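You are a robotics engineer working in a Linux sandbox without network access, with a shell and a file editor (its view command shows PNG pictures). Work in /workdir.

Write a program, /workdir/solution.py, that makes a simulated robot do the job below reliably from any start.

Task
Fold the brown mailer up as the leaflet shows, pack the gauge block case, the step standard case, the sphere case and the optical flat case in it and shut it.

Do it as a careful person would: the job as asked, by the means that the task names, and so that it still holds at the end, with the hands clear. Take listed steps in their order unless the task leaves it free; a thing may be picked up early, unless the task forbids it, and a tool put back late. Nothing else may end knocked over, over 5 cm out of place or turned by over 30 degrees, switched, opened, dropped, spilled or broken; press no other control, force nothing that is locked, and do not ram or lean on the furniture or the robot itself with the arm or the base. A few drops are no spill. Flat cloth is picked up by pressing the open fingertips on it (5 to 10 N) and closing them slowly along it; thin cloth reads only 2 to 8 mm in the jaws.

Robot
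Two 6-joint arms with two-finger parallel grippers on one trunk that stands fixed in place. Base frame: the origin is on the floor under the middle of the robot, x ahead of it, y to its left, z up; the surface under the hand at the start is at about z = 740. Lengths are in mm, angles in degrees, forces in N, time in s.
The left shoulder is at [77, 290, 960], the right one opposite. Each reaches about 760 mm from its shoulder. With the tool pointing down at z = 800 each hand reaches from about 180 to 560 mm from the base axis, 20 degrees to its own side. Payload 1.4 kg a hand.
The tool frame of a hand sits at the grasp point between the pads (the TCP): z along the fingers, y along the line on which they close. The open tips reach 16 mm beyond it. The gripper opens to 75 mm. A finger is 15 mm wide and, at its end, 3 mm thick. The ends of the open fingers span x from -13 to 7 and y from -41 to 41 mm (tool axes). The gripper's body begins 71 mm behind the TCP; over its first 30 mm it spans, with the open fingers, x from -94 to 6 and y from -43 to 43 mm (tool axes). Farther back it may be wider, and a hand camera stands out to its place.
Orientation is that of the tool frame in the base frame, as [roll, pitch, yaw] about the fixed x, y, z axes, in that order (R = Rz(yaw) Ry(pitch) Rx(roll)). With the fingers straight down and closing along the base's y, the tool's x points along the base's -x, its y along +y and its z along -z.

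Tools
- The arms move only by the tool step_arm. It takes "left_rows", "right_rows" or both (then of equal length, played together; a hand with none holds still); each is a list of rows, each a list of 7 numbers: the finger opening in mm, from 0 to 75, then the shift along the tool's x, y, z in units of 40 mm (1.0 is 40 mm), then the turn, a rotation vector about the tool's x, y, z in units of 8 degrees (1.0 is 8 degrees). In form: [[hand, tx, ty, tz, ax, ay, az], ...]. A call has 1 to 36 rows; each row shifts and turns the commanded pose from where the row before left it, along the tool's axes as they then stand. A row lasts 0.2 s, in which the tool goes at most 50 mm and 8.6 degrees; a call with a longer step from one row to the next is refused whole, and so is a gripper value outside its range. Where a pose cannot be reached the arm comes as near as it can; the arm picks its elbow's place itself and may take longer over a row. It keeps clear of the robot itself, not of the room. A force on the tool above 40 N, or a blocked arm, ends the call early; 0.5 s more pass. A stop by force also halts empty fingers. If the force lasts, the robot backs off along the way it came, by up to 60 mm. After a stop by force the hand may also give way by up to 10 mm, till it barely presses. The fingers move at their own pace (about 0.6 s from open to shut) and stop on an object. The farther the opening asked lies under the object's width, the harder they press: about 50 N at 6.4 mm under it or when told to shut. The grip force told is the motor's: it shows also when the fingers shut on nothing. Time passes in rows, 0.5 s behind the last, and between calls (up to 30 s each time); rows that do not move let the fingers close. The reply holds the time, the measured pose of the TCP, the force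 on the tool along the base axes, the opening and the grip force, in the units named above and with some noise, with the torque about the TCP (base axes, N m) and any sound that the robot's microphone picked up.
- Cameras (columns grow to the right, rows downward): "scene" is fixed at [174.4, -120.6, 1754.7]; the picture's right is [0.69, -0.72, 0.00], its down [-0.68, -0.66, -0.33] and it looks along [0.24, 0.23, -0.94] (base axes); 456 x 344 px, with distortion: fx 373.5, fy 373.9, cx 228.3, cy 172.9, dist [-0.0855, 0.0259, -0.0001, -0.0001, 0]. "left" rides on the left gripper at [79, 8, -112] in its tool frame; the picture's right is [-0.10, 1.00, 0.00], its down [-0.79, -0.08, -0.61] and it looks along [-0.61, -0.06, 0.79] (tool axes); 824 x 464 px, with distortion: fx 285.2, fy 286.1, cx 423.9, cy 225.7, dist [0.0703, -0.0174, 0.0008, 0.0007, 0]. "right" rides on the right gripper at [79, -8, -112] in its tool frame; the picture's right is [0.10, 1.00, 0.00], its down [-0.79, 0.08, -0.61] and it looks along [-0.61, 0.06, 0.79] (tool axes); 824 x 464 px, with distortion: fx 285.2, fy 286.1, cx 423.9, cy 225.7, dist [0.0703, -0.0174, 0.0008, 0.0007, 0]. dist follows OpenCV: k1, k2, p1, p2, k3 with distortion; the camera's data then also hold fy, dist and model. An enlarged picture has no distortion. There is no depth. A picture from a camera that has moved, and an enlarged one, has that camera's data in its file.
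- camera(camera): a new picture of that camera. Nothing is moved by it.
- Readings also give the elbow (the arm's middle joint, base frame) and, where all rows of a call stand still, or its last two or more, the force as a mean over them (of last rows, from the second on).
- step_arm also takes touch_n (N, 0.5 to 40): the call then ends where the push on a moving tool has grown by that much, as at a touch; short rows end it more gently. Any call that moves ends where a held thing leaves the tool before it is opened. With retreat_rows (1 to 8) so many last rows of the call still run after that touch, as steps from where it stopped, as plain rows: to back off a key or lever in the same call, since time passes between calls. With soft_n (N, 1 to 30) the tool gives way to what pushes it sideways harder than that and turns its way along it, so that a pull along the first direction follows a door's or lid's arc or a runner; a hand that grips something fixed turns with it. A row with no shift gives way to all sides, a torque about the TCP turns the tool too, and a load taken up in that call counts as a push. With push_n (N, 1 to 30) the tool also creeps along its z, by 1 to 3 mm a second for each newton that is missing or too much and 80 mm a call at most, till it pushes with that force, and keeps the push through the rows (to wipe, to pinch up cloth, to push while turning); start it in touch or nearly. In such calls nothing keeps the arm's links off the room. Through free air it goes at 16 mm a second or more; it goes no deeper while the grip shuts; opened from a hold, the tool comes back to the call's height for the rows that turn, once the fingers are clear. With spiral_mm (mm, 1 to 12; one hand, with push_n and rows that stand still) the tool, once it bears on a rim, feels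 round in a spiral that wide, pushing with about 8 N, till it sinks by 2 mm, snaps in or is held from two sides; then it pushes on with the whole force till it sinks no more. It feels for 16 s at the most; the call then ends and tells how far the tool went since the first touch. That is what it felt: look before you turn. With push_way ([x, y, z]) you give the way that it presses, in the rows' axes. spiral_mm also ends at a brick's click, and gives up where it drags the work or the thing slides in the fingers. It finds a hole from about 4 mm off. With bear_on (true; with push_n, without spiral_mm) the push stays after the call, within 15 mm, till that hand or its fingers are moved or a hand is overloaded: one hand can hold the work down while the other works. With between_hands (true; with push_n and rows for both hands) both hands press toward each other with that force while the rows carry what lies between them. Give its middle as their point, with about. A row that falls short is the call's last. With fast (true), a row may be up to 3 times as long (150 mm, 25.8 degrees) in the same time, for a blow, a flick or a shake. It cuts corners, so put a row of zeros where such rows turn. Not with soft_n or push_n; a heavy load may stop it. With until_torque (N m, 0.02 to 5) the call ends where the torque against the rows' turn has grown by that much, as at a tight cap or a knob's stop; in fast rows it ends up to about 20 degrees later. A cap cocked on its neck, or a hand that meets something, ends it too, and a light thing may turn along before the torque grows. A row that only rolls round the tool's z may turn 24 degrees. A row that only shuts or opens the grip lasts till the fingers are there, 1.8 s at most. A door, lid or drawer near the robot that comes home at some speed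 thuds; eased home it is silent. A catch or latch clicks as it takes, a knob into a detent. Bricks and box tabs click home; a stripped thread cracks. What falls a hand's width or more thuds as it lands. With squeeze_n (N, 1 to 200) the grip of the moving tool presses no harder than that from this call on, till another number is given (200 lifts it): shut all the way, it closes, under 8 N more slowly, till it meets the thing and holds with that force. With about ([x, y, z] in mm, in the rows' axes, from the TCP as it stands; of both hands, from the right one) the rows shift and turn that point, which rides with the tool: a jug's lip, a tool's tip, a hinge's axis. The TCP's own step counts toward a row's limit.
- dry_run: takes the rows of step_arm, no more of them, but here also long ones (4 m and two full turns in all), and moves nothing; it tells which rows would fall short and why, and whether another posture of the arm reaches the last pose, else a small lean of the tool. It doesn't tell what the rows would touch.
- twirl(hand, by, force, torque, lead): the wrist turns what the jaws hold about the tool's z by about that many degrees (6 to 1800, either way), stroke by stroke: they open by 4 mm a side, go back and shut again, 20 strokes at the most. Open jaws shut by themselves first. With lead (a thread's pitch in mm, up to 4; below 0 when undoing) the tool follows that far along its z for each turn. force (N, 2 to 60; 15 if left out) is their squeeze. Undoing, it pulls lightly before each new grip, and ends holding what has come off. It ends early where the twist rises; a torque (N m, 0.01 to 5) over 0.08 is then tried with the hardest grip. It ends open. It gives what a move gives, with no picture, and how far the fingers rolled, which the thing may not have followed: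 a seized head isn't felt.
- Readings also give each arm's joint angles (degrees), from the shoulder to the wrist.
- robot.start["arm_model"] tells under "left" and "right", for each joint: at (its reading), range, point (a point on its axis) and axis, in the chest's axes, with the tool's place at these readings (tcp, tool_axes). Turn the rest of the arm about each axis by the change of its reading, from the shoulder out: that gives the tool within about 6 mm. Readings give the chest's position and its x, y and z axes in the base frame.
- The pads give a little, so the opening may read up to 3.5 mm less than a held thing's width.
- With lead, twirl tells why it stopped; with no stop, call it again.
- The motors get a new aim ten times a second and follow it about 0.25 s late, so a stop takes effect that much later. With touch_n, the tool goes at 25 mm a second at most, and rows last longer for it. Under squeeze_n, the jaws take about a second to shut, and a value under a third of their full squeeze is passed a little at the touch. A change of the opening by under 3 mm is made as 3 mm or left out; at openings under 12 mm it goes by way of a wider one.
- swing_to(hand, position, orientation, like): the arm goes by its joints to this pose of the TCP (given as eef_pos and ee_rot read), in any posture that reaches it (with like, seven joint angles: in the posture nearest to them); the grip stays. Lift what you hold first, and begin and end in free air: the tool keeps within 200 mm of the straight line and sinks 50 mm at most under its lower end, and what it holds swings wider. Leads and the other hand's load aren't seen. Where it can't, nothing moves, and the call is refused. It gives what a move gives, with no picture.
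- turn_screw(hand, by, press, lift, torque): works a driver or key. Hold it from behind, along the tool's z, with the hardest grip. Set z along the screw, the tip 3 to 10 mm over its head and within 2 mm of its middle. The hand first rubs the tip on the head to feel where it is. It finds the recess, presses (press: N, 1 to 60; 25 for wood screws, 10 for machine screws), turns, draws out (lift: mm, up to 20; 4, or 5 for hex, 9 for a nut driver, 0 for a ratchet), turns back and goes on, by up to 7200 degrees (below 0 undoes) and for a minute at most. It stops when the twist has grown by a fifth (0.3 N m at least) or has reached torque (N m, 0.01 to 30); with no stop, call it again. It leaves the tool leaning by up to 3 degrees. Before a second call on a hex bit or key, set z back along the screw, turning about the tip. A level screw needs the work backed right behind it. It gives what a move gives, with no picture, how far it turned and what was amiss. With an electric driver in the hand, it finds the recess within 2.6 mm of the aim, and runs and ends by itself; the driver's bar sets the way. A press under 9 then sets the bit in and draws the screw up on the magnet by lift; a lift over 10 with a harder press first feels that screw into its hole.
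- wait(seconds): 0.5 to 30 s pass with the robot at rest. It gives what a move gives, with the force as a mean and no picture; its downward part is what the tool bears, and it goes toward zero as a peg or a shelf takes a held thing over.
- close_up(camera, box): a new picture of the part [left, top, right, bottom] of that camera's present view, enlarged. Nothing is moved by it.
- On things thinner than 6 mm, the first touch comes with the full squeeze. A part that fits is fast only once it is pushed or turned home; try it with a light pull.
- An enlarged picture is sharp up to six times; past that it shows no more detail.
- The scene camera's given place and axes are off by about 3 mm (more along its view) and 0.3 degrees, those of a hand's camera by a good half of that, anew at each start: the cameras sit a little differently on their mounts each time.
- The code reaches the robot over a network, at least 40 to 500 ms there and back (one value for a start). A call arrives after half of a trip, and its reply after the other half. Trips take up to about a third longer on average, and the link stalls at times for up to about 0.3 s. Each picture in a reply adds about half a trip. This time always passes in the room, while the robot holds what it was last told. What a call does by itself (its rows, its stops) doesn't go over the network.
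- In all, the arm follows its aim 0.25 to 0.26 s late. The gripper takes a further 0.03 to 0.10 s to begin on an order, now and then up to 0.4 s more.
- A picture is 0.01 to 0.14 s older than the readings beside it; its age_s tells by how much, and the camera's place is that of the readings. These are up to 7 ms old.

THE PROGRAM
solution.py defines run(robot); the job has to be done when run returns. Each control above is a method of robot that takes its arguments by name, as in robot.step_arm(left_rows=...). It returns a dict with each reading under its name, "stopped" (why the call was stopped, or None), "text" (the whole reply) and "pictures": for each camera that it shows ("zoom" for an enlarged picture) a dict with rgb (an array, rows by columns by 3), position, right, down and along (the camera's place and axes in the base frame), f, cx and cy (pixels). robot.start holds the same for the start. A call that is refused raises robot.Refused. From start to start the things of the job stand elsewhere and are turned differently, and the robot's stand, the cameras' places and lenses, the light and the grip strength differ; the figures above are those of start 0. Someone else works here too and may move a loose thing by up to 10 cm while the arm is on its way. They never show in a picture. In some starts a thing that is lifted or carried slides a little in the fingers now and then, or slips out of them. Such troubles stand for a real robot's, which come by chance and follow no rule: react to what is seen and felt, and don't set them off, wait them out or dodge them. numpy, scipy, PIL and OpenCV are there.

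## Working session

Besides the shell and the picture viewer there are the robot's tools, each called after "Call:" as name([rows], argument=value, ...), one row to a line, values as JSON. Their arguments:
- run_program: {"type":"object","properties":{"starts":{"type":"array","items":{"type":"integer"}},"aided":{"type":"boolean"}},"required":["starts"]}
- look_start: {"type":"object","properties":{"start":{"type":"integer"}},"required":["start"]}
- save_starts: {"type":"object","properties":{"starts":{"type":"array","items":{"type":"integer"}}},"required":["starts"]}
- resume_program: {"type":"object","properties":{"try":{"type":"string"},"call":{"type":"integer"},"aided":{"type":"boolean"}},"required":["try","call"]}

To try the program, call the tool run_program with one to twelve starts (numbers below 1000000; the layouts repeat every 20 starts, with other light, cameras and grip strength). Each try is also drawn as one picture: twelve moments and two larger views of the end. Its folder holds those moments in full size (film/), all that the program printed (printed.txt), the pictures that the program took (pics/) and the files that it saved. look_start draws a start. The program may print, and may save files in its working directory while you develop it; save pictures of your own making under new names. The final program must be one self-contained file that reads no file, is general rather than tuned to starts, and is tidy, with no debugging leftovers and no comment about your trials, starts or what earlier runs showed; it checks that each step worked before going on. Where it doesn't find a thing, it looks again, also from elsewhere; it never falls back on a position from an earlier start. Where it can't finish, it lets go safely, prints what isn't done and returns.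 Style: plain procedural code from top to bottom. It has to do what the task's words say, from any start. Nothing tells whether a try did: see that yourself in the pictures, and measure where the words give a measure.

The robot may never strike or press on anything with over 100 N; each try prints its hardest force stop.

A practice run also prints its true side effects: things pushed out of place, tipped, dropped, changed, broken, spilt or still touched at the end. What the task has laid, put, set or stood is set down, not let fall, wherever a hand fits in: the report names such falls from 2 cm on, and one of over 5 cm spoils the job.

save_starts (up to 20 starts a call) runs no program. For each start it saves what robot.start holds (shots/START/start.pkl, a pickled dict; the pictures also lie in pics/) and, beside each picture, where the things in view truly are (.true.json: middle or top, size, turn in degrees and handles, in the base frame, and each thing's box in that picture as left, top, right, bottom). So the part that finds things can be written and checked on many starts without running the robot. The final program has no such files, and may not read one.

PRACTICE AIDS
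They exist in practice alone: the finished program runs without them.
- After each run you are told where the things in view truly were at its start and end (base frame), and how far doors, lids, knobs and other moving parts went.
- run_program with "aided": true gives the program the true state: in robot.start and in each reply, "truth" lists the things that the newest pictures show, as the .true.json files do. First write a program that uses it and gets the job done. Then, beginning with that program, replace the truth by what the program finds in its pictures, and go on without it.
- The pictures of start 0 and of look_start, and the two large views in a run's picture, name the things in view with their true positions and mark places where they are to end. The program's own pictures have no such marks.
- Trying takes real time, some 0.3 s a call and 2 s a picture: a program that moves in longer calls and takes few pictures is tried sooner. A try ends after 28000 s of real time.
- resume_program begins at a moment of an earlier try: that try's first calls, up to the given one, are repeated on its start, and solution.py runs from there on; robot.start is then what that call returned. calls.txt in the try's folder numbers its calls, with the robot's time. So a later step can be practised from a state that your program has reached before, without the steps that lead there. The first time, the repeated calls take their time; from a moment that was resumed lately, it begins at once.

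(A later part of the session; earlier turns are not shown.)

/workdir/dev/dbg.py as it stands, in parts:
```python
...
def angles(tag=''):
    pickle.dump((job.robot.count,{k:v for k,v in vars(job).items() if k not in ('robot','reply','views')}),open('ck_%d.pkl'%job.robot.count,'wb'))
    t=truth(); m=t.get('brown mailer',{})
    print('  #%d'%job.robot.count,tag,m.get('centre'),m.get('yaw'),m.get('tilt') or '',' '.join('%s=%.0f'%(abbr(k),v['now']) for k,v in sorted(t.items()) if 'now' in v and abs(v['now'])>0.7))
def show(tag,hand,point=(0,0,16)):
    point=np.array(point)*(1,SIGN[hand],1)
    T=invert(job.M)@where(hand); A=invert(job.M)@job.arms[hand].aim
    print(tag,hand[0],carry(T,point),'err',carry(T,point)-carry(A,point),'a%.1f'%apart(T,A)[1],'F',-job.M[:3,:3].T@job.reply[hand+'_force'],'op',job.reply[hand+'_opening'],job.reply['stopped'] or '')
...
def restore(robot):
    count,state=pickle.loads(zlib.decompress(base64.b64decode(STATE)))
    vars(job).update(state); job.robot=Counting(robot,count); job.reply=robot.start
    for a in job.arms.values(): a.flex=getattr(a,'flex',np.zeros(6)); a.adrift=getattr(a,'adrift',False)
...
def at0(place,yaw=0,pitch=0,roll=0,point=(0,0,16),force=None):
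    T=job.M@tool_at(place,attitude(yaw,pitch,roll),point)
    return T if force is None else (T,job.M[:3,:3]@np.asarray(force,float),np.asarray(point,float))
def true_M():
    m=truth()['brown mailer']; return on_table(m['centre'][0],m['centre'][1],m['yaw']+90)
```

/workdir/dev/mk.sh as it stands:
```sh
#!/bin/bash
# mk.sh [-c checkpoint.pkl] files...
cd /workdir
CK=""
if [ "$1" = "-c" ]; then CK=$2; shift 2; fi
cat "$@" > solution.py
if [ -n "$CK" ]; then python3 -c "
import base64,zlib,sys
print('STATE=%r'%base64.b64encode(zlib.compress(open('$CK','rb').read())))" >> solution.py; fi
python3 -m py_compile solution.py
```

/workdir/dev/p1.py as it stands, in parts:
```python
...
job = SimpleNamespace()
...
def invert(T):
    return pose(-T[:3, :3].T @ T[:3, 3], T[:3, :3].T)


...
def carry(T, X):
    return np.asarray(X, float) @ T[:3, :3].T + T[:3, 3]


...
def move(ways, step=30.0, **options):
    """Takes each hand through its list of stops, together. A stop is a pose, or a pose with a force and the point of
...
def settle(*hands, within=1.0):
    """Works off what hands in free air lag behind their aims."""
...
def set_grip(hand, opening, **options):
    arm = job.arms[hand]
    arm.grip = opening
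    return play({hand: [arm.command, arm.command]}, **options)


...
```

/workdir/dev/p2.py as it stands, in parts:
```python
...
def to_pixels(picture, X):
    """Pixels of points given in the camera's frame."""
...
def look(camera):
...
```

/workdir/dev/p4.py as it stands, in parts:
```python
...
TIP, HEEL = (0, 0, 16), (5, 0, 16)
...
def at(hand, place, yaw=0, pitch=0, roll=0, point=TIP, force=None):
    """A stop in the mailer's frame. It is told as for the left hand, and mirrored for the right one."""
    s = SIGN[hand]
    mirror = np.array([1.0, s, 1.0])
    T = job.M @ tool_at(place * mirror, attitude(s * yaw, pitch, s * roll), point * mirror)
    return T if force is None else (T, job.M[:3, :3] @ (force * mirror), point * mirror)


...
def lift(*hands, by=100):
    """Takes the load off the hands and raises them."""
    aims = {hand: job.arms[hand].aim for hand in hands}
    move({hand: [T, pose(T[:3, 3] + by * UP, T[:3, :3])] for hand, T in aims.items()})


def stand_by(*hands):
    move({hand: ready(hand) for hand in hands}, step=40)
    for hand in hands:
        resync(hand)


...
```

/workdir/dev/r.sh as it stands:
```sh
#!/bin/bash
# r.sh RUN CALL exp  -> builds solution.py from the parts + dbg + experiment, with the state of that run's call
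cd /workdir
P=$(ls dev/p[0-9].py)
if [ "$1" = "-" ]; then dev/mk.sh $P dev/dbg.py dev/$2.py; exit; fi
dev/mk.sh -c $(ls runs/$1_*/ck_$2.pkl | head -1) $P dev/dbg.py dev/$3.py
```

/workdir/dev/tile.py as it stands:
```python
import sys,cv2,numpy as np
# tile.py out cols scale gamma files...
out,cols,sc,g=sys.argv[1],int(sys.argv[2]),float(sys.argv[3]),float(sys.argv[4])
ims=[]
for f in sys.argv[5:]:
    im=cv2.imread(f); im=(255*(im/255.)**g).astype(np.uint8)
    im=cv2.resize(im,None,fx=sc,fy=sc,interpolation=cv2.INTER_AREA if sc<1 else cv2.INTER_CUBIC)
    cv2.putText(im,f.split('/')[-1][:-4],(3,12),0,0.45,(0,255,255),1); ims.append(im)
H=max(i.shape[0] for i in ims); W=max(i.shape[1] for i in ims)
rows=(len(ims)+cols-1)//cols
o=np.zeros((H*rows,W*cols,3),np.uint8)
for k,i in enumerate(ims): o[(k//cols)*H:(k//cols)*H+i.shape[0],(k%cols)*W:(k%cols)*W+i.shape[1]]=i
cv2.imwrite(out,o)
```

Call:
resume_program(try="047_start0", call=244, aided=true)

```text
start 0: the program ran to its end; ended at 564 s after 14 calls; force stops 0; side effects: cal box is still touched; cal box right inner is still touched; picture: runs/048_start0/film.png
truly, at the start (base frame, mm): brown mailer middle [403.0, 18.0, 741.0], turned -92.0 degrees; gauge block case middle [297.0, 298.0, 750.0], turned -86.0 degrees; brown mailer inside top [407.0, 18.0, 743.0], turned -92.0 degrees; step standard case middle [411.0, 315.0, 749.0], turned 153.0 degrees; sphere case middle [566.0, -237.0, 752.0], turned 96.0 degrees; optical flat case middle [372.0, -298.0, 749.0], turned -82.0 degrees; brown mailer right front ear middle [317.0, -87.0, 741.0], turned to -0.0 degrees (shut 90.0, open 0.0); brown mailer right wall top middle [397.0, -132.0, 741.0], turned to 0.0 degrees (shut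 90.0, open 0.0); brown mailer right inner wall middle [395.0, -163.0, 741.0], turned to 0.0 degrees (shut 90.0, open 0.0); brown mailer right outer wall middle [398.0, -99.0, 741.0], turned to -0.0 degrees (shut 90.0, open 0.0); brown mailer left front ear middle [326.0, 130.0, 741.0], turned to -0.0 degrees (shut 90.0, open 0.0); brown mailer front wall middle [321.0, 22.0, 741.0], turned to 0.0 degrees (shut 90.0, open 0.0); brown mailer left outer wall middle [408.0, 136.0, 741.0], turned to -0.0 degrees (shut 90.0, open 0.0); brown mailer left wall top middle [410.0, 168.0, 741.0], turned to 0.0 degrees (shut 90.0, open 0.0); brown mailer left inner wall middle [411.0, 200.0, 741.0], turned to 0.0 degrees (shut 90.0, open 0.0); brown mailer right back ear middle [480.0, -94.0, 741.0], turned to 0.0 degrees (shut 90.0, open 0.0)
truly, at the end (base frame, mm): brown mailer middle [397.0, 0.0, 741.0], turned -88.0 degrees; gauge block case middle [297.0, 298.0, 750.0], turned -86.0 degrees; brown mailer inside top [401.0, 0.0, 743.0], turned -88.0 degrees; step standard case middle [411.0, 315.0, 749.0], turned 153.0 degrees; sphere case middle [566.0, -237.0, 752.0], turned 96.0 degrees; optical flat case middle [372.0, -298.0, 749.0], turned -82.0 degrees; brown mailer right inner wall middle [399.0, -75.0, 773.0], turned to 82.6 degrees (shut 90.0, open 0.0); brown mailer right outer wall middle [400.0, -89.0, 771.0], turned to 88.8 degrees (shut 90.0, open 0.0); brown mailer right front ear middle [365.0, -86.0, 772.0], turned to 89.3 degrees (shut 90.0, open 0.0); brown mailer right wall top middle [399.0, -86.0, 800.0], turned to 82.7 degrees (shut 90.0, open 0.0); brown mailer right back ear middle [433.0, -84.0, 772.0], turned to 89.3 degrees (shut 90.0, open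 0.0); brown mailer left front ear middle [360.0, 84.0, 772.0], turned to 90.0 degrees (shut 90.0, open 0.0); brown mailer front wall middle [339.0, -2.0, 770.0], turned to 82.6 degrees (shut 90.0, open 0.0); brown mailer left back ear middle [428.0, 87.0, 772.0], turned to 87.6 degrees (shut 90.0, open 0.0); brown mailer left outer wall middle [393.0, 117.0, 742.0], turned to 0.1 degrees (shut 90.0, open 0.0); brown mailer back wall middle [454.0, 2.0, 770.0], turned to 82.5 degrees (shut 90.0, open 0.0)
truly, parts that move: brown mailer right front ear turns from 90 (shut) to 0 (open) degrees: -0 at the start, -0 to 94.2 on the way, 89.3 at the end; brown mailer right wall top turns from 90 (shut) to 0 (open) degrees: 0 at the start, 0 to 138.1 on the way, 82.7 at the end; brown mailer right inner wall turns from 90 (shut) to 0 (open) degrees: 0 at the start, 0 to 86.9 on the way, 82.6 at the end; brown mailer right outer wall turns from 90 (shut) to 0 (open) degrees: -0 at the start, -0.1 to 90.8 on the way, 88.8 at the end; brown mailer left front ear turns from 90 (shut) to 0 (open) degrees: -0 at the start, -0 to 90 on the way, 90 at the end; brown mailer front wall turns from 90 (shut) to 0 (open) degrees: 0 at the start, 0 to 82.6 on the way, 82.6 at the end; brown mailer left outer wall turns from 90 (shut) to 0 (open) degrees: -0 at the start, -0 to 0.1 on the way, 0.1 at the end; brown mailer left wall top turns from 90 (shut) to 0 (open) degrees: 0 at the start, 0 to 0 on the way, 0 at the end
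 -14.8 -144.7    0.3] err [-2.8  4.3 -0.7] a1.4 F [ 2.8  4.7 -2.5] op 75.0 
  #245  [396.0, 0.0, 741.0] -88.0  back=80 front=82 Lbaear=88 Lfrear=90 Rbaear=85 Rfrear=88 Rinn=16 Rtop=77
[101.  60.] r [ -15.1 -105.4   56.5] err [-3.1 -4.7 -3.7] a1.6 F [ 1.2  3.7 -4.6] op 74.4 
  #246  [396.0, 0.0, 741.0] -88.0  back=80 front=82 Lbaear=88 Lfrear=90 Rbaear=85 Rfrear=88 Rinn=16 Rout=71 Rtop=72
[128  20] r [  -9.6 -130.1   20.8] err [ 2.4 -2.1  0.8] a0.5 F [-0.3  0.9  0. ] op 74.6 
  #248  [396.0, 0.0, 741.0] -88.0  back=80 front=82 Lbaear=88 Lfrear=90 Rbaear=85 Rfrear=88 Rinn=16 Rout=45 Rtop=78
[98. 46.] r [-11.2 -96.4  48.1] err [0.8 1.1 2.6] a1.0 F [1.2 1.7 0.1] op 74.8 
  #249  [396.0, 0.0, 741.0] -88.0  back=80 front=82 Lbaear=88 Lfrear=90 Rbaear=87 Rfrear=88 Rinn=16 Rout=80 Rtop=72
[99. 45.] r [ -9.5 -95.7  50.8] err [2.5 3.4 5.7] a1.3 F [-0.5  2.4  0.8] op 54.8 
  #250  [396.0, 0.0, 741.0] -88.0  back=80 front=82 Lbaear=88 Lfrear=90 Rbaear=87 Rfrear=88 Rinn=15 Rout=81 Rtop=72
[99. 45.] r [ -8.4 -94.6  48.9] err [3.6 4.5 3.8] a1.4 F [ 1.   1.1 -1.6] op 37.8 
  #251  [396.0, 0.0, 741.0] -88.0  back=80 front=82 Lbaear=88 Lfrear=90 Rbaear=88 Rfrear=88 Rinn=15 Rout=84 Rtop=72
[90. 46.] r [ -8.8 -89.2  47.9] err [3.2 0.5 1.9] a0.8 F [ 0.1  2.6 -0.2] op 37.8 
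  #252  [396.0, 0.0, 741.0] -88.0  back=80 front=82 Lbaear=88 Lfrear=90 Rbaear=90 Rfrear=89 Rinn=15 Rout=88 Rtop=71
[90. 46.] r [ -8.8 -87.6  49. ] err [3.2 2.1 3. ] a1.1 F [-0.4  1.7  0.8] op 27.9 
  #253  [396.0, 0.0, 741.0] -88.0  back=80 front=82 Lbaear=88 Lfrear=90 Rbaear=93 Rfrear=90 Rinn=15 Rout=90 Rtop=68
[90. 38.] r [ -7.7 -87.3  42.8] err [4.3 2.4 4.8] a1.5 F [ 1.5  3.4 -4.3] op 28.2 
  #254  [397.0, 0.0, 741.0] -88.0  back=80 front=82 Lbaear=88 Lfrear=90 Rbaear=95 Rfrear=92 Rinn=29 Rout=91 Rtop=73
[90. 28.] r [ -6.5 -86.4  34.8] err [5.5 3.3 6.8] a1.7 F [-0.   1.7 -7.4] op 28.4 
  #255  [397.0, 0.0, 741.0] -88.0  back=81 front=82 Lbaear=88 Lfrear=90 Rbaear=96 Rfrear=94 Rinn=55 Rout=91 Rtop=78
[90. 16.] r [ -6.4 -86.6  18.6] err [5.6 3.1 2.6] a1.6 F [ 0.8  3.7 -4. ] op 28.2 
  #256  [397.0, 0.0, 741.0] -88.0  back=82 front=82 Lbaear=88 Lfrear=90 Rbaear=94 Rfrear=94 Rinn=77 Rout=91 Rtop=78
pinch r [ -4.7 -80.   16.8] err [7.3 5.  2.8] a1.5 F [-0.4 -0.6 -1.5] op 18.7 
  #257  [397.0, 0.0, 741.0] -88.0  back=82 front=82 Lbaear=88 Lfrear=90 Rbaear=89 Rfrear=89 Rinn=87 Rout=89 Rtop=81
  #258 open [397.0, 0.0, 741.0] -88.0  back=82 front=83 Lbaear=88 Lfrear=90 Rbaear=89 Rfrear=89 Rinn=83 Rout=89 Rtop=83
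```

```bash
cd /workdir; cp dev/e23.py dev/e23_ok.py; cat > dev/e24.py <<'EOF'
def run(robot):
    restore(robot); hand='right'
    for n in (14,22,40):
        move({hand:[at(hand,(-12,85,14),0,22,0,(3,0,16),(0,0,0))]*8},step=8,squeeze_n=n); show('pinch',hand,(3,0,16)); angles()
        if job.reply['right_opening']<11: break
    set_grip(hand,35); angles('open')
    job.robot.close_up(camera=hand,box=[280,0,560,260])
EOF
dev/r.sh 048 257 e24
```

```text
(no output)
```

Call:
resume_program(try="048_start0", call=257, aided=true)

```text
start 0: the program ran to its end; ended at 572 s after 5 calls; force stops 0; side effects: cal box is still touched; picture: runs/049_start0/film.png
truly, at the start (base frame, mm): brown mailer middle [403.0, 18.0, 741.0], turned -92.0 degrees; gauge block case middle [297.0, 298.0, 750.0], turned -86.0 degrees; brown mailer inside top [407.0, 18.0, 743.0], turned -92.0 degrees; step standard case middle [411.0, 315.0, 749.0], turned 153.0 degrees; sphere case middle [566.0, -237.0, 752.0], turned 96.0 degrees; optical flat case middle [372.0, -298.0, 749.0], turned -82.0 degrees; brown mailer right front ear middle [317.0, -87.0, 741.0], turned to -0.0 degrees (shut 90.0, open 0.0); brown mailer right wall top middle [397.0, -132.0, 741.0], turned to 0.0 degrees (shut 90.0, open 0.0); brown mailer right inner wall middle [395.0, -163.0, 741.0], turned to 0.0 degrees (shut 90.0, open 0.0); brown mailer right outer wall middle [398.0, -99.0, 741.0], turned to -0.0 degrees (shut 90.0, open 0.0); brown mailer left front ear middle [326.0, 130.0, 741.0], turned to -0.0 degrees (shut 90.0, open 0.0); brown mailer front wall middle [321.0, 22.0, 741.0], turned to 0.0 degrees (shut 90.0, open 0.0); brown mailer left outer wall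 middle [408.0, 136.0, 741.0], turned to -0.0 degrees (shut 90.0, open 0.0); brown mailer left wall top middle [410.0, 168.0, 741.0], turned to 0.0 degrees (shut 90.0, open 0.0); brown mailer left inner wall middle [411.0, 200.0, 741.0], turned to 0.0 degrees (shut 90.0, open 0.0); brown mailer right back ear middle [480.0, -94.0, 741.0], turned to 0.0 degrees (shut 90.0, open 0.0)
truly, at the end (base frame, mm): brown mailer middle [397.0, 0.0, 741.0], turned -88.0 degrees; gauge block case middle [297.0, 298.0, 750.0], turned -86.0 degrees; brown mailer inside top [401.0, 0.0, 743.0], turned -88.0 degrees; step standard case middle [411.0, 315.0, 749.0], turned 153.0 degrees; sphere case middle [566.0, -237.0, 752.0], turned 96.0 degrees; optical flat case middle [372.0, -298.0, 749.0], turned -82.0 degrees; brown mailer right outer wall middle [400.0, -89.0, 771.0], turned to 89.6 degrees (shut 90.0, open 0.0); brown mailer right inner wall middle [399.0, -81.0, 773.0], turned to 107.0 degrees (shut 90.0, open 0.0); brown mailer right front ear middle [365.0, -86.0, 772.0], turned to 89.4 degrees (shut 90.0, open 0.0); brown mailer right wall top middle [399.0, -85.0, 801.0], turned to 69.9 degrees (shut 90.0, open 0.0); brown mailer right back ear middle [434.0, -84.0, 772.0], turned to 89.4 degrees (shut 90.0, open 0.0); brown mailer left front ear middle [360.0, 84.0, 772.0], turned to 90.0 degrees (shut 90.0, open 0.0); brown mailer front wall middle [339.0, -2.0, 770.0], turned to 82.4 degrees (shut 90.0, open 0.0); brown mailer left back ear middle [428.0, 87.0, 772.0], turned to 87.6 degrees (shut 90.0, open 0.0); brown mailer left outer wall middle [393.0, 117.0, 742.0], turned to 0.1 degrees (shut 90.0, open 0.0); brown mailer back wall middle [454.0, 2.0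, 770.0], turned to 82.4 degrees (shut 90.0, open 0.0)
truly, parts that move: brown mailer right front ear turns from 90 (shut) to 0 (open) degrees: -0 at the start, -0 to 94.2 on the way, 89.4 at the end; brown mailer right wall top turns from 90 (shut) to 0 (open) degrees: 0 at the start, 0 to 138.1 on the way, 69.9 at the end; brown mailer right inner wall turns from 90 (shut) to 0 (open) degrees: 0 at the start, 0 to 111.2 on the way, 107 at the end; brown mailer right outer wall turns from 90 (shut) to 0 (open) degrees: -0 at the start, -0.1 to 90.8 on the way, 89.6 at the end; brown mailer left front ear turns from 90 (shut) to 0 (open) degrees: -0 at the start, -0 to 90 on the way, 90 at the end; brown mailer front wall turns from 90 (shut) to 0 (open) degrees: 0 at the start, 0 to 82.5 on the way, 82.4 at the end; brown mailer left outer wall turns from 90 (shut) to 0 (open) degrees: -0 at the start, -0 to 0.1 on the way, 0.1 at the end; brown mailer left wall top turns from 90 (shut) to 0 (open) degrees: 0 at the start, 0 to 0 on the way, 0 at the end
pinch r [ -4.7 -80.   16.8] err [7.3 5.  2.8] a1.8 F [-0.  -0.4  0. ] op 17.6 
  #258  [397.0, 0.0, 741.0] -88.0  back=82 front=82 Lbaear=88 Lfrear=90 Rbaear=89 Rfrear=89 Rinn=90 Rout=89 Rtop=79
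pinch r [ -5.  -80.8  16.9] err [7.  4.2 2.9] a1.8 F [ 0.6  0.5 -0.9] op 14.1 
  #259  [397.0, 0.0, 741.0] -88.0  back=82 front=82 Lbaear=88 Lfrear=90 Rbaear=90 Rfrear=90 Rinn=101 Rout=90 Rtop=72
pinch r [ -4.8 -83.6  16.7] err [7.2 1.4 2.7] a1.3 F [-0.8 -1.2 -0.9] op 8.6 
  #260  [397.0, 0.0, 741.0] -88.0  back=82 front=82 Lbaear=88 Lfrear=90 Rbaear=90 Rfrear=90 Rinn=111 Rout=90 Rtop=69
  #261 open [397.0, 0.0, 741.0] -88.0  back=82 front=82 Lbaear=88 Lfrear=90 Rbaear=89 Rfrear=89 Rinn=107 Rout=90 Rtop=70
```

```bash
cd /workdir; ls runs/049_start0/pics pics; python3 -c "
import cv2
im=cv2.imread('pics/blank_raw.png'); print(im.shape)
"
```

```text
pics:
blank.png
blank_raw.png
c0.png
c1.png
c10.png
c11.png
c12.png
c13.png
c14.png
c15.png
c16.png
c17.png
c18.png
c19.png
c2.png
c20.png
c21.png
c22.png
c23.png
c24.png
c25.png
c26.png
c27.png
c28.png
c29.png
c3.png
c30.png
c31.png
c32.png
c33.png
c34.png
c35.png
c36.png
c37.png
c38.png
c39.png
c4.png
c40.png
c41.png
c42.png
c43.png
c44.png
c5.png
c6.png
c7.png
c8.png
c9.png
leaflet.png
scenes0.png
scenes1.png
t.png

runs/049_start0/pics:
317_zoom.json
317_zoom.png
(1320, 1440, 3)
```

View /workdir/pics/blank_raw.png

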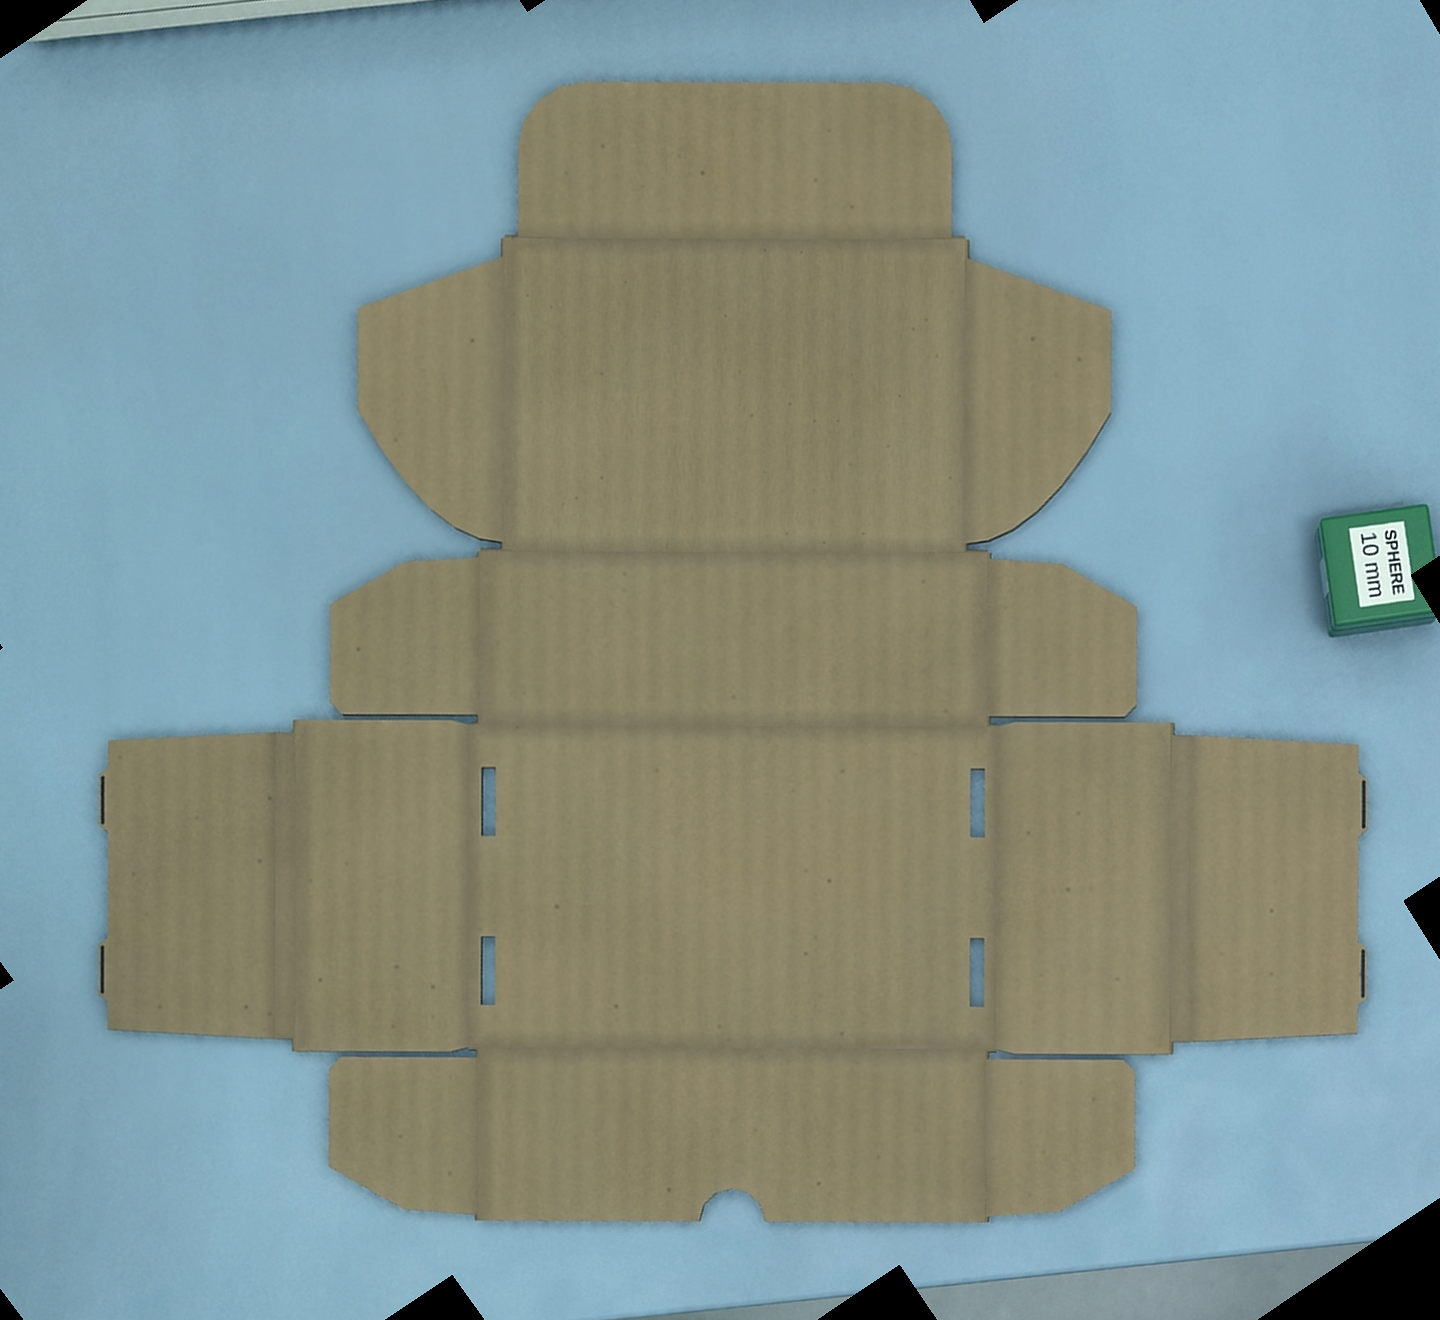

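```bash
cd /workdir; cat > dev/e24.py <<'EOF'
def run(robot):
    restore(robot); hand='right'
    print(job.reply['text'][-600:])
    lift('right'); stand_by('right'); angles('free')
    lift('left'); angles()
    move({'left':at0((0,10,70),-90,0)}); 
    v=look('left')
    for u in (-28,28):
        p=to_pixels(v.picture,carry(invert(v.C)@job.M,np.array([[u,-80,5.]])))[0]
        print(p); job.robot.close_up(camera='left',box=[int(p[0]-50),int(p[1]-40),int(p[0]+50),int(p[1]+40)])
    angles()
EOF
dev/r.sh 049 261 e24
```

```text
(no output)
```

Call:
resume_program(try="049_start0", call=261, aided=true)

```text
start 0: the program ran to its end; ended at 584 s after 7 calls; force stops 0; side effects: none; picture: runs/050_start0/film.png
truly, at the start (base frame, mm): brown mailer middle [403.0, 18.0, 741.0], turned -92.0 degrees; gauge block case middle [297.0, 298.0, 750.0], turned -86.0 degrees; brown mailer inside top [407.0, 18.0, 743.0], turned -92.0 degrees; step standard case middle [411.0, 315.0, 749.0], turned 153.0 degrees; sphere case middle [566.0, -237.0, 752.0], turned 96.0 degrees; optical flat case middle [372.0, -298.0, 749.0], turned -82.0 degrees; brown mailer right front ear middle [317.0, -87.0, 741.0], turned to -0.0 degrees (shut 90.0, open 0.0); brown mailer right wall top middle [397.0, -132.0, 741.0], turned to 0.0 degrees (shut 90.0, open 0.0); brown mailer right inner wall middle [395.0, -163.0, 741.0], turned to 0.0 degrees (shut 90.0, open 0.0); brown mailer right outer wall middle [398.0, -99.0, 741.0], turned to -0.0 degrees (shut 90.0, open 0.0); brown mailer left front ear middle [326.0, 130.0, 741.0], turned to -0.0 degrees (shut 90.0, open 0.0); brown mailer front wall middle [321.0, 22.0, 741.0], turned to 0.0 degrees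 (shut 90.0, open 0.0); brown mailer left outer wall middle [408.0, 136.0, 741.0], turned to -0.0 degrees (shut 90.0, open 0.0); brown mailer left wall top middle [410.0, 168.0, 741.0], turned to 0.0 degrees (shut 90.0, open 0.0); brown mailer left inner wall middle [411.0, 200.0, 741.0], turned to 0.0 degrees (shut 90.0, open 0.0); brown mailer right back ear middle [480.0, -94.0, 741.0], turned to 0.0 degrees (shut 90.0, open 0.0)
truly, at the end (base frame, mm): brown mailer middle [397.0, 0.0, 741.0], turned -88.0 degrees; brown mailer inside top [401.0, 0.0, 743.0], turned -88.0 degrees; step standard case middle [411.0, 315.0, 749.0], turned 153.0 degrees; sphere case middle [566.0, -237.0, 752.0], turned 96.0 degrees; brown mailer front wall middle [339.0, -2.0, 770.0], turned to 82.4 degrees (shut 90.0, open 0.0); brown mailer lid middle [465.0, 2.0, 851.0], turned to 1.0 degrees (shut 90.0, open 0.0); brown mailer back wall middle [455.0, 2.0, 770.0], turned to 82.3 degrees (shut 90.0, open 0.0); brown mailer right wall top middle [400.0, -86.0, 801.0], turned to 70.0 degrees (shut 90.0, open 0.0); brown mailer left front ear middle [360.0, 83.0, 772.0], turned to 90.0 degrees (shut 90.0, open 0.0); brown mailer right inner wall middle [399.0, -81.0, 773.0], turned to 106.8 degrees (shut 90.0, open 0.0); brown mailer left back ear middle [428.0, 87.0, 772.0], turned to 87.6 degrees (shut 90.0, open 0.0); brown mailer right outer wall middle [400.0, -89.0, 771.0], turned to 89.6 degrees (shut 90.0, open 0.0); brown mailer right front ear middle [365.0, -86.0, 772.0], turned to 89.4 degrees (shut 90.0, open 0.0); brown mailer right back ear middle [434.0, -84.0, 772.0], turned to 89.4 degrees (shut 90.0, open 0.0); brown mailer left lid wing middle [461.0, 100.0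, 852.0], turned to 0.7 degrees (shut 90.0, open 0.0); brown mailer right lid wing middle [468.0, -96.0, 852.0], turned to 0.6 degrees (shut 90.0, open 0.0)
truly, parts that move: brown mailer right front ear turns from 90 (shut) to 0 (open) degrees: -0 at the start, -0 to 89.5 on the way, 89.4 at the end; brown mailer right wall top turns from 90 (shut) to 0 (open) degrees: 0 at the start, 0 to 80.7 on the way, 70 at the end; brown mailer right inner wall turns from 90 (shut) to 0 (open) degrees: 0 at the start, 0 to 111.2 on the way, 106.8 at the end; brown mailer right outer wall turns from 90 (shut) to 0 (open) degrees: -0 at the start, -0 to 90 on the way, 89.6 at the end; brown mailer left front ear turns from 90 (shut) to 0 (open) degrees: -0 at the start, -0 to 90 on the way, 90 at the end; brown mailer front wall turns from 90 (shut) to 0 (open) degrees: 0 at the start, 0 to 82.5 on the way, 82.4 at the end; brown mailer left outer wall turns from 90 (shut) to 0 (open) degrees: -0 at the start, -0 to 0.1 on the way, 0.1 at the end; brown mailer left wall top turns from 90 (shut) to 0 (open) degrees: 0 at the start, -0.1 to 0 on the way, -0.1 at the end
_force: 38.9
left_joint angles: [35.6, 35.5, 0.0, 116.0, 5.3, 91.3, 38.5]
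left_elbow: [201.0, 199.0, 1175.0]
right_eef_pos: [389.4, -90.7, 771.0]
right_ee_rot: [177.8, 19.3, 178.3]
right_force: [-0.4, -0.4, -0.1]
right_mean force: [0.04, 0.53, -0.03]
right_torque: [-0.03, 0.02, -0.01]
right_opening: 34.5
right_gripper_force: 0.0
right_joint angles: [32.8, 33.3, 0.0, 112.1, 17.3, 99.0, 32.7]
right_elbow: [199.1, -210.8, 1181.0]
right joints allow a turn about the tool's z of: [80.0, -160.0]
chest position: [-0.3, 0.1, 959.9]
chest axes: [[1.0, 0.0, 0.0003], [0.0, 1.0, 0.0], [-0.0003, 0.0, 1.0]]
  #263 free [397.0, 0.0, 741.0] -88.0  back=82 front=82 Lbaear=88 Lfrear=90 lid=1 Rfrear=89 Rinn=107 Rout=90
  #264  [397.0, 0.0, 741.0] -88.0  back=82 front=82 Lbaear=88 Lfrear=90 lid=1 Rinn=107 Rtop=70 tuck=1
[405.5 246.1]
[468.6 241.5]
  #268  [397.0, 0.0, 741.0] -88.0  back=82 front=82 Lbaear=88 Lfrear=90 lid=1 Rbaear=89 Rfrear=89 Rinn=107 Rout=90 Rtop=70
```

```bash
cd /workdir; ls runs/050_start0/pics; python3 dev/tile.py pics/t.png 2 0.8 0.5 runs/050_start0/pics/*_zoom.png runs/050_start0/pics/*_left.png runs/049_start0/pics/*.png
```

```text
322_left.json
322_left.png
323_zoom.json
323_zoom.png
324_zoom.json
324_zoom.png
```

View /workdir/pics/t.png

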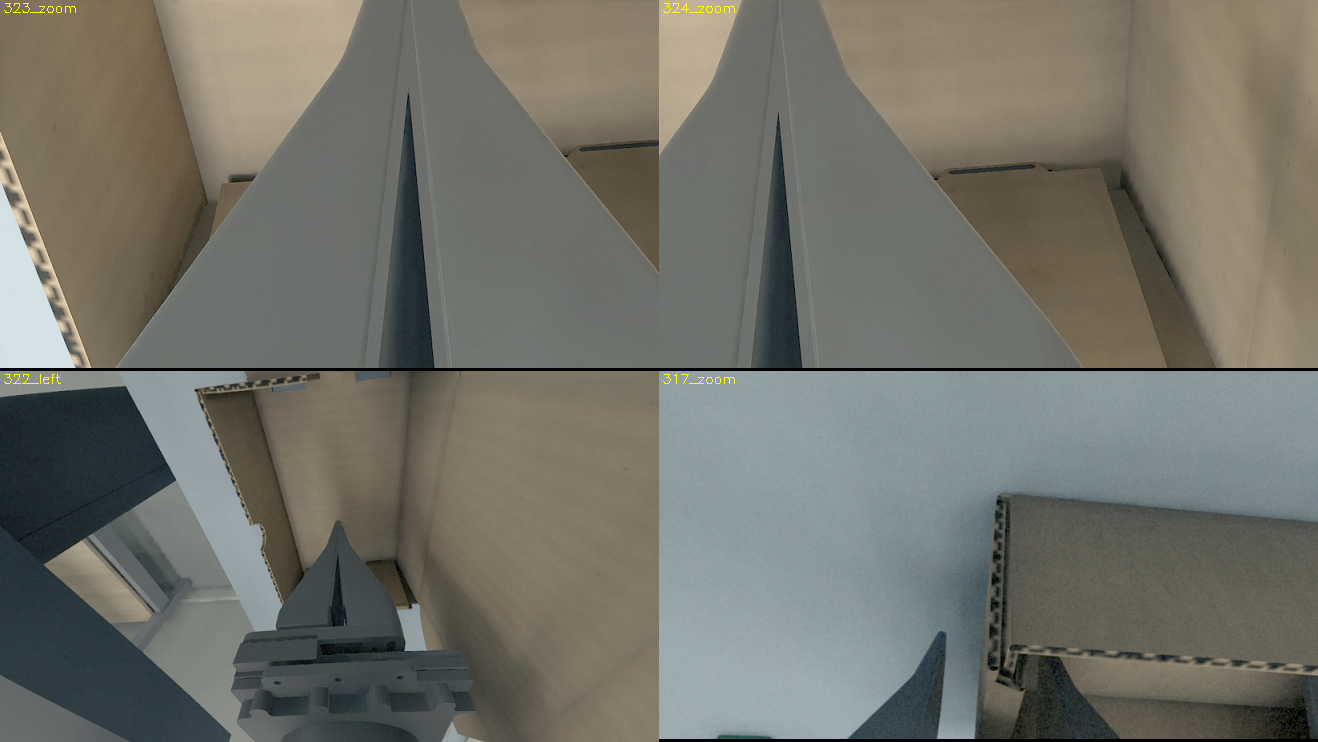

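```bash
cd /workdir
cat > dev/e24.py <<'EOF'
def run(robot):
    restore(robot); hand='right'
    lift('left'); stand_by('left')
    job.M=true_M()
    job.arms[hand].grip=0
    stop=lambda w,F: at(hand,(-5,83,w),-90,5,0,TIP,(0,0,-F))
    move({hand:[stop(120,0),stop(75,0)]}); settle(hand)
    for F in (3,10,18,26):
        move({hand:[stop(63,F)]*2},step=6); show(str(F),hand); angles()
        print([l for l in job.reply['text'].split('\n') if not l.startswith(('left','right','chest','t:'))])
    lift(hand,by=40); angles()
EOF
dev/r.sh 050 268 e24
```

```text
(no output)
```

Call:
resume_program(try="050_start0", call=268, aided=true)

```text
start 0: the program ran to its end; ended at 601 s after 9 calls; force stops 0; side effects: none; picture: runs/051_start0/film.png
truly, at the start (base frame, mm): brown mailer middle [403.0, 18.0, 741.0], turned -92.0 degrees; gauge block case middle [297.0, 298.0, 750.0], turned -86.0 degrees; brown mailer inside top [407.0, 18.0, 743.0], turned -92.0 degrees; step standard case middle [411.0, 315.0, 749.0], turned 153.0 degrees; sphere case middle [566.0, -237.0, 752.0], turned 96.0 degrees; optical flat case middle [372.0, -298.0, 749.0], turned -82.0 degrees; brown mailer right front ear middle [317.0, -87.0, 741.0], turned to -0.0 degrees (shut 90.0, open 0.0); brown mailer right wall top middle [397.0, -132.0, 741.0], turned to 0.0 degrees (shut 90.0, open 0.0); brown mailer right inner wall middle [395.0, -163.0, 741.0], turned to 0.0 degrees (shut 90.0, open 0.0); brown mailer right outer wall middle [398.0, -99.0, 741.0], turned to -0.0 degrees (shut 90.0, open 0.0); brown mailer left front ear middle [326.0, 130.0, 741.0], turned to -0.0 degrees (shut 90.0, open 0.0); brown mailer front wall middle [321.0, 22.0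, 741.0], turned to 0.0 degrees (shut 90.0, open 0.0); brown mailer left outer wall middle [408.0, 136.0, 741.0], turned to -0.0 degrees (shut 90.0, open 0.0); brown mailer left wall top middle [410.0, 168.0, 741.0], turned to 0.0 degrees (shut 90.0, open 0.0); brown mailer left inner wall middle [411.0, 200.0, 741.0], turned to 0.0 degrees (shut 90.0, open 0.0); brown mailer right back ear middle [480.0, -94.0, 741.0], turned to 0.0 degrees (shut 90.0, open 0.0)
truly, at the end (base frame, mm): brown mailer middle [397.0, 0.0, 741.0], turned -88.0 degrees; gauge block case middle [297.0, 298.0, 750.0], turned -86.0 degrees; brown mailer inside top [401.0, 0.0, 743.0], turned -88.0 degrees; sphere case middle [566.0, -237.0, 752.0], turned 96.0 degrees; optical flat case middle [372.0, -298.0, 749.0], turned -82.0 degrees; brown mailer right wall top middle [400.0, -86.0, 801.0], turned to 70.3 degrees (shut 90.0, open 0.0); brown mailer right lid wing middle [468.0, -96.0, 852.0], turned to 0.6 degrees (shut 90.0, open 0.0); brown mailer right inner wall middle [399.0, -81.0, 773.0], turned to 106.2 degrees (shut 90.0, open 0.0); brown mailer right outer wall middle [400.0, -89.0, 771.0], turned to 89.6 degrees (shut 90.0, open 0.0); brown mailer right back ear middle [434.0, -84.0, 772.0], turned to 89.4 degrees (shut 90.0, open 0.0); brown mailer right front ear middle [365.0, -87.0, 772.0], turned to 89.4 degrees (shut 90.0, open 0.0); brown mailer lid middle [465.0, 2.0, 851.0], turned to 1.0 degrees (shut 90.0, open 0.0); brown mailer tuck flap middle [473.0, 2.0, 928.0], turned to 0.8 degrees (shut 90.0, open 0.0); brown mailer back wall middle [455.0, 2.0, 770.0], turned to 82.3 degrees (shut 90.0, open 0.0); brown mailer front wall middle [339.0, -2.0, 770.0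], turned to 82.3 degrees (shut 90.0, open 0.0); brown mailer left inner wall middle [391.0, 181.0, 742.0], turned to 0.1 degrees (shut 90.0, open 0.0)
truly, parts that move: brown mailer right front ear turns from 90 (shut) to 0 (open) degrees: -0 at the start, -0 to 89.5 on the way, 89.4 at the end; brown mailer right wall top turns from 90 (shut) to 0 (open) degrees: 0 at the start, 0 to 80.7 on the way, 70.3 at the end; brown mailer right inner wall turns from 90 (shut) to 0 (open) degrees: 0 at the start, 0 to 111.2 on the way, 106.2 at the end; brown mailer right outer wall turns from 90 (shut) to 0 (open) degrees: -0 at the start, -0 to 90 on the way, 89.6 at the end; brown mailer left front ear turns from 90 (shut) to 0 (open) degrees: -0 at the start, -0 to 90 on the way, 90 at the end; brown mailer front wall turns from 90 (shut) to 0 (open) degrees: 0 at the start, 0 to 82.5 on the way, 82.3 at the end; brown mailer left outer wall turns from 90 (shut) to 0 (open) degrees: -0 at the start, -0 to 0.1 on the way, 0.1 at the end; brown mailer left wall top turns from 90 (shut) to 0 (open) degrees: 0 at the start, -0.1 to 0 on the way, -0.1 at the end
3 r [ -4.7 -83.3  62.9] err [ 0.3 -0.3 -0.1] a0.7 F [-0.3  0.1 -7.9] op 0.0 
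  #273  [397.0, 0.0, 741.0] -88.0  back=82 front=82 lid=1 Rbaear=89 Rfrear=89 Rinn=106 Rout=90 Rtop=70
[]
10 r [ -4.7 -83.6  63.6] err [ 0.3 -0.6  0.6] a0.8 F [ -0.3  -0.4 -10.4] op 0.0 
  #274  [397.0, 0.0, 741.0] -88.0  back=82 front=82 lid=1 Rbaear=89 Rfrear=89 Rinn=106 Rout=90 Rtop=71
[]
18 r [ -4.6 -84.1  63.9] err [ 0.4 -1.1  0.9] a0.7 F [  1.4   0.9 -19. ] op 0.0 
  #275  [397.0, 0.0, 741.0] -88.0  back=82 front=82 lid=1 Rbaear=89 Rfrear=89 Rinn=106 Rout=90 Rtop=71
[]
26 r [ -5.9 -86.   63.4] err [-0.9 -3.   0.4] a1.3 F [  1.   -0.5 -27.6] op 0.0 
  #276  [397.0, 0.0, 741.0] -88.0  back=82 front=82 lid=1 Rbaear=89 Rfrear=89 Rinn=106 Rout=90 Rtop=71
[]
  #277  [397.0, 0.0, 741.0] -88.0  back=82 front=82 lid=1 Rbaear=89 Rfrear=89 Rinn=106 Rout=90 Rtop=70 tuck=1
```

```bash
cd /workdir; cat > dev/e24.py <<'EOF'
def run(robot):
    restore(robot); hand='right'
    for n,F in ((16,0),(9,0),(9,10),(9,18),(4,8),(2,4)):
        move({hand:[at(hand,(-5,84,17),0,22,0,(3,0,16),(0,0,-F))]*5},step=8,squeeze_n=n); show('pinch',hand,(3,0,16)); angles(job.reply['right_gripper_force'])
    set_grip(hand,35); angles('open')
EOF
dev/r.sh 049 260 e24
```

```text
(no output)
```

Call:
resume_program(try="049_start0", call=260, aided=true)

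```text
start 0: the program ran to its end; ended at 585 s after 7 calls; force stops 0; side effects: cal box is still touched; picture: runs/052_start0/film.png
truly, at the start (base frame, mm): brown mailer middle [403.0, 18.0, 741.0], turned -92.0 degrees; gauge block case middle [297.0, 298.0, 750.0], turned -86.0 degrees; brown mailer inside top [407.0, 18.0, 743.0], turned -92.0 degrees; step standard case middle [411.0, 315.0, 749.0], turned 153.0 degrees; sphere case middle [566.0, -237.0, 752.0], turned 96.0 degrees; optical flat case middle [372.0, -298.0, 749.0], turned -82.0 degrees; brown mailer right front ear middle [317.0, -87.0, 741.0], turned to -0.0 degrees (shut 90.0, open 0.0); brown mailer right wall top middle [397.0, -132.0, 741.0], turned to 0.0 degrees (shut 90.0, open 0.0); brown mailer right inner wall middle [395.0, -163.0, 741.0], turned to 0.0 degrees (shut 90.0, open 0.0); brown mailer right outer wall middle [398.0, -99.0, 741.0], turned to -0.0 degrees (shut 90.0, open 0.0); brown mailer left front ear middle [326.0, 130.0, 741.0], turned to -0.0 degrees (shut 90.0, open 0.0); brown mailer front wall middle [321.0, 22.0, 741.0], turned to 0.0 degrees (shut 90.0, open 0.0); brown mailer left outer wall middle [408.0, 136.0, 741.0], turned to -0.0 degrees (shut 90.0, open 0.0); brown mailer left wall top middle [410.0, 168.0, 741.0], turned to 0.0 degrees (shut 90.0, open 0.0); brown mailer left inner wall middle [411.0, 200.0, 741.0], turned to 0.0 degrees (shut 90.0, open 0.0); brown mailer right back ear middle [480.0, -94.0, 741.0], turned to 0.0 degrees (shut 90.0, open 0.0)
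truly, at the end (base frame, mm): brown mailer middle [397.0, 0.0, 741.0], turned -88.0 degrees; gauge block case middle [297.0, 298.0, 750.0], turned -86.0 degrees; brown mailer inside top [401.0, 0.0, 743.0], turned -88.0 degrees; step standard case middle [411.0, 315.0, 749.0], turned 153.0 degrees; sphere case middle [566.0, -237.0, 752.0], turned 96.0 degrees; optical flat case middle [372.0, -298.0, 749.0], turned -82.0 degrees; brown mailer right outer wall middle [400.0, -89.0, 771.0], turned to 89.6 degrees (shut 90.0, open 0.0); brown mailer right inner wall middle [399.0, -82.0, 772.0], turned to 96.1 degrees (shut 90.0, open 0.0); brown mailer right front ear middle [368.0, -86.0, 770.0], turned to 89.5 degrees (shut 90.0, open 0.0); brown mailer right wall top middle [400.0, -85.0, 800.0], turned to 84.3 degrees (shut 90.0, open 0.0); brown mailer left front ear middle [363.0, 84.0, 770.0], turned to 90.0 degrees (shut 90.0, open 0.0); brown mailer front wall middle [342.0, -2.0, 770.0], turned to 87.8 degrees (shut 90.0, open 0.0); brown mailer left back ear middle [425.0, 87.0, 770.0], turned to 87.6 degrees (shut 90.0, open 0.0); brown mailer back wall middle [452.0, 2.0, 771.0], turned to 87.5 degrees (shut 90.0, open 0.0); brown mailer left outer wall middle [393.0, 117.0, 742.0], turned to 0.1 degrees (shut 90.0, open 0.0); brown mailer left wall top middle [392.0, 150.0, 742.0], turned to -0.1 degrees (shut 90.0, open 0.0)
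truly, parts that move: brown mailer right front ear turns from 90 (shut) to 0 (open) degrees: -0 at the start, -0 to 89.5 on the way, 89.5 at the end; brown mailer right wall top turns from 90 (shut) to 0 (open) degrees: 0 at the start, 0 to 84.3 on the way, 84.3 at the end; brown mailer right inner wall turns from 90 (shut) to 0 (open) degrees: 0 at the start, 0 to 111.2 on the way, 96.1 at the end; brown mailer right outer wall turns from 90 (shut) to 0 (open) degrees: -0 at the start, -0 to 90 on the way, 89.6 at the end; brown mailer left front ear turns from 90 (shut) to 0 (open) degrees: -0 at the start, -0 to 90 on the way, 90 at the end; brown mailer front wall turns from 90 (shut) to 0 (open) degrees: 0 at the start, 0 to 87.8 on the way, 87.8 at the end; brown mailer left outer wall turns from 90 (shut) to 0 (open) degrees: -0 at the start, -0 to 0.1 on the way, 0.1 at the end; brown mailer left wall top turns from 90 (shut) to 0 (open) degrees: 0 at the start, -0.1 to 0 on the way, -0.1 at the end
pinch r [ -4.7 -83.8  17. ] err [ 0.3  0.2 -0. ] a0.2 F [1.7 0.2 0.1] op 8.8 
  #261 16.4 [397.0, 0.0, 741.0] -88.0  back=82 front=82 Lbaear=88 Lfrear=90 Rfrear=90 Rinn=111 Rout=90 Rtop=69
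pinch r [ -4.7 -83.8  17. ] err [ 0.3  0.2 -0. ] a0.2 F [ 1.6  0.1 -0.6] op 9.0 
  #262 10.4 [397.0, 0.0, 741.0] -88.0  back=82 front=82 Lbaear=88 Lfrear=90 Rfrear=90 Rinn=111 Rout=90 Rtop=70
pinch r [ -4.2 -84.4  17.2] err [ 0.8 -0.4  0.2] a0.3 F [ 0.6 -0.7 -8.8] op 9.0 
  #263 10.9 [397.0, 0.0, 741.0] -88.0  back=82 front=82 Lbaear=88 Lfrear=90 Rfrear=90 Rinn=106 Rout=90 Rtop=74
NOTE 264 heard : click, click
pinch r [ -3.9 -84.9  16.5] err [ 1.1 -0.9 -0.5] a0.4 F [  1.2  -0.8 -16.6] op 9.2 
  #264 11.5 [397.0, 0.0, 741.0] -88.0  back=87 front=87 Lbaear=88 Lfrear=90 Rfrear=90 Rinn=98 Rout=90 Rtop=83
pinch r [ -4.7 -84.1  12.2] err [ 0.3 -0.1 -4.8] a0.4 F [-1.   0.3 -5.2] op 9.5 
  #265 6.1 [397.0, 0.0, 741.0] -88.0  back=87 front=88 Lbaear=88 Lfrear=90 Rfrear=90 Rinn=96 Rout=90 Rtop=84
pinch r [ -4.9 -84.   11.8] err [ 0.1 -0.  -5.2] a0.4 F [ 0.2 -0.7 -1.1] op 9.5 
  #266 6.0 [397.0, 0.0, 741.0] -88.0  back=87 front=88 Lbaear=88 Lfrear=90 Rfrear=90 Rinn=96 Rout=90 Rtop=84
  #267 open [397.0, 0.0, 741.0] -88.0  back=88 front=88 Lbaear=88 Lfrear=90 Rfrear=90 Rinn=96 Rout=90 Rtop=84
```

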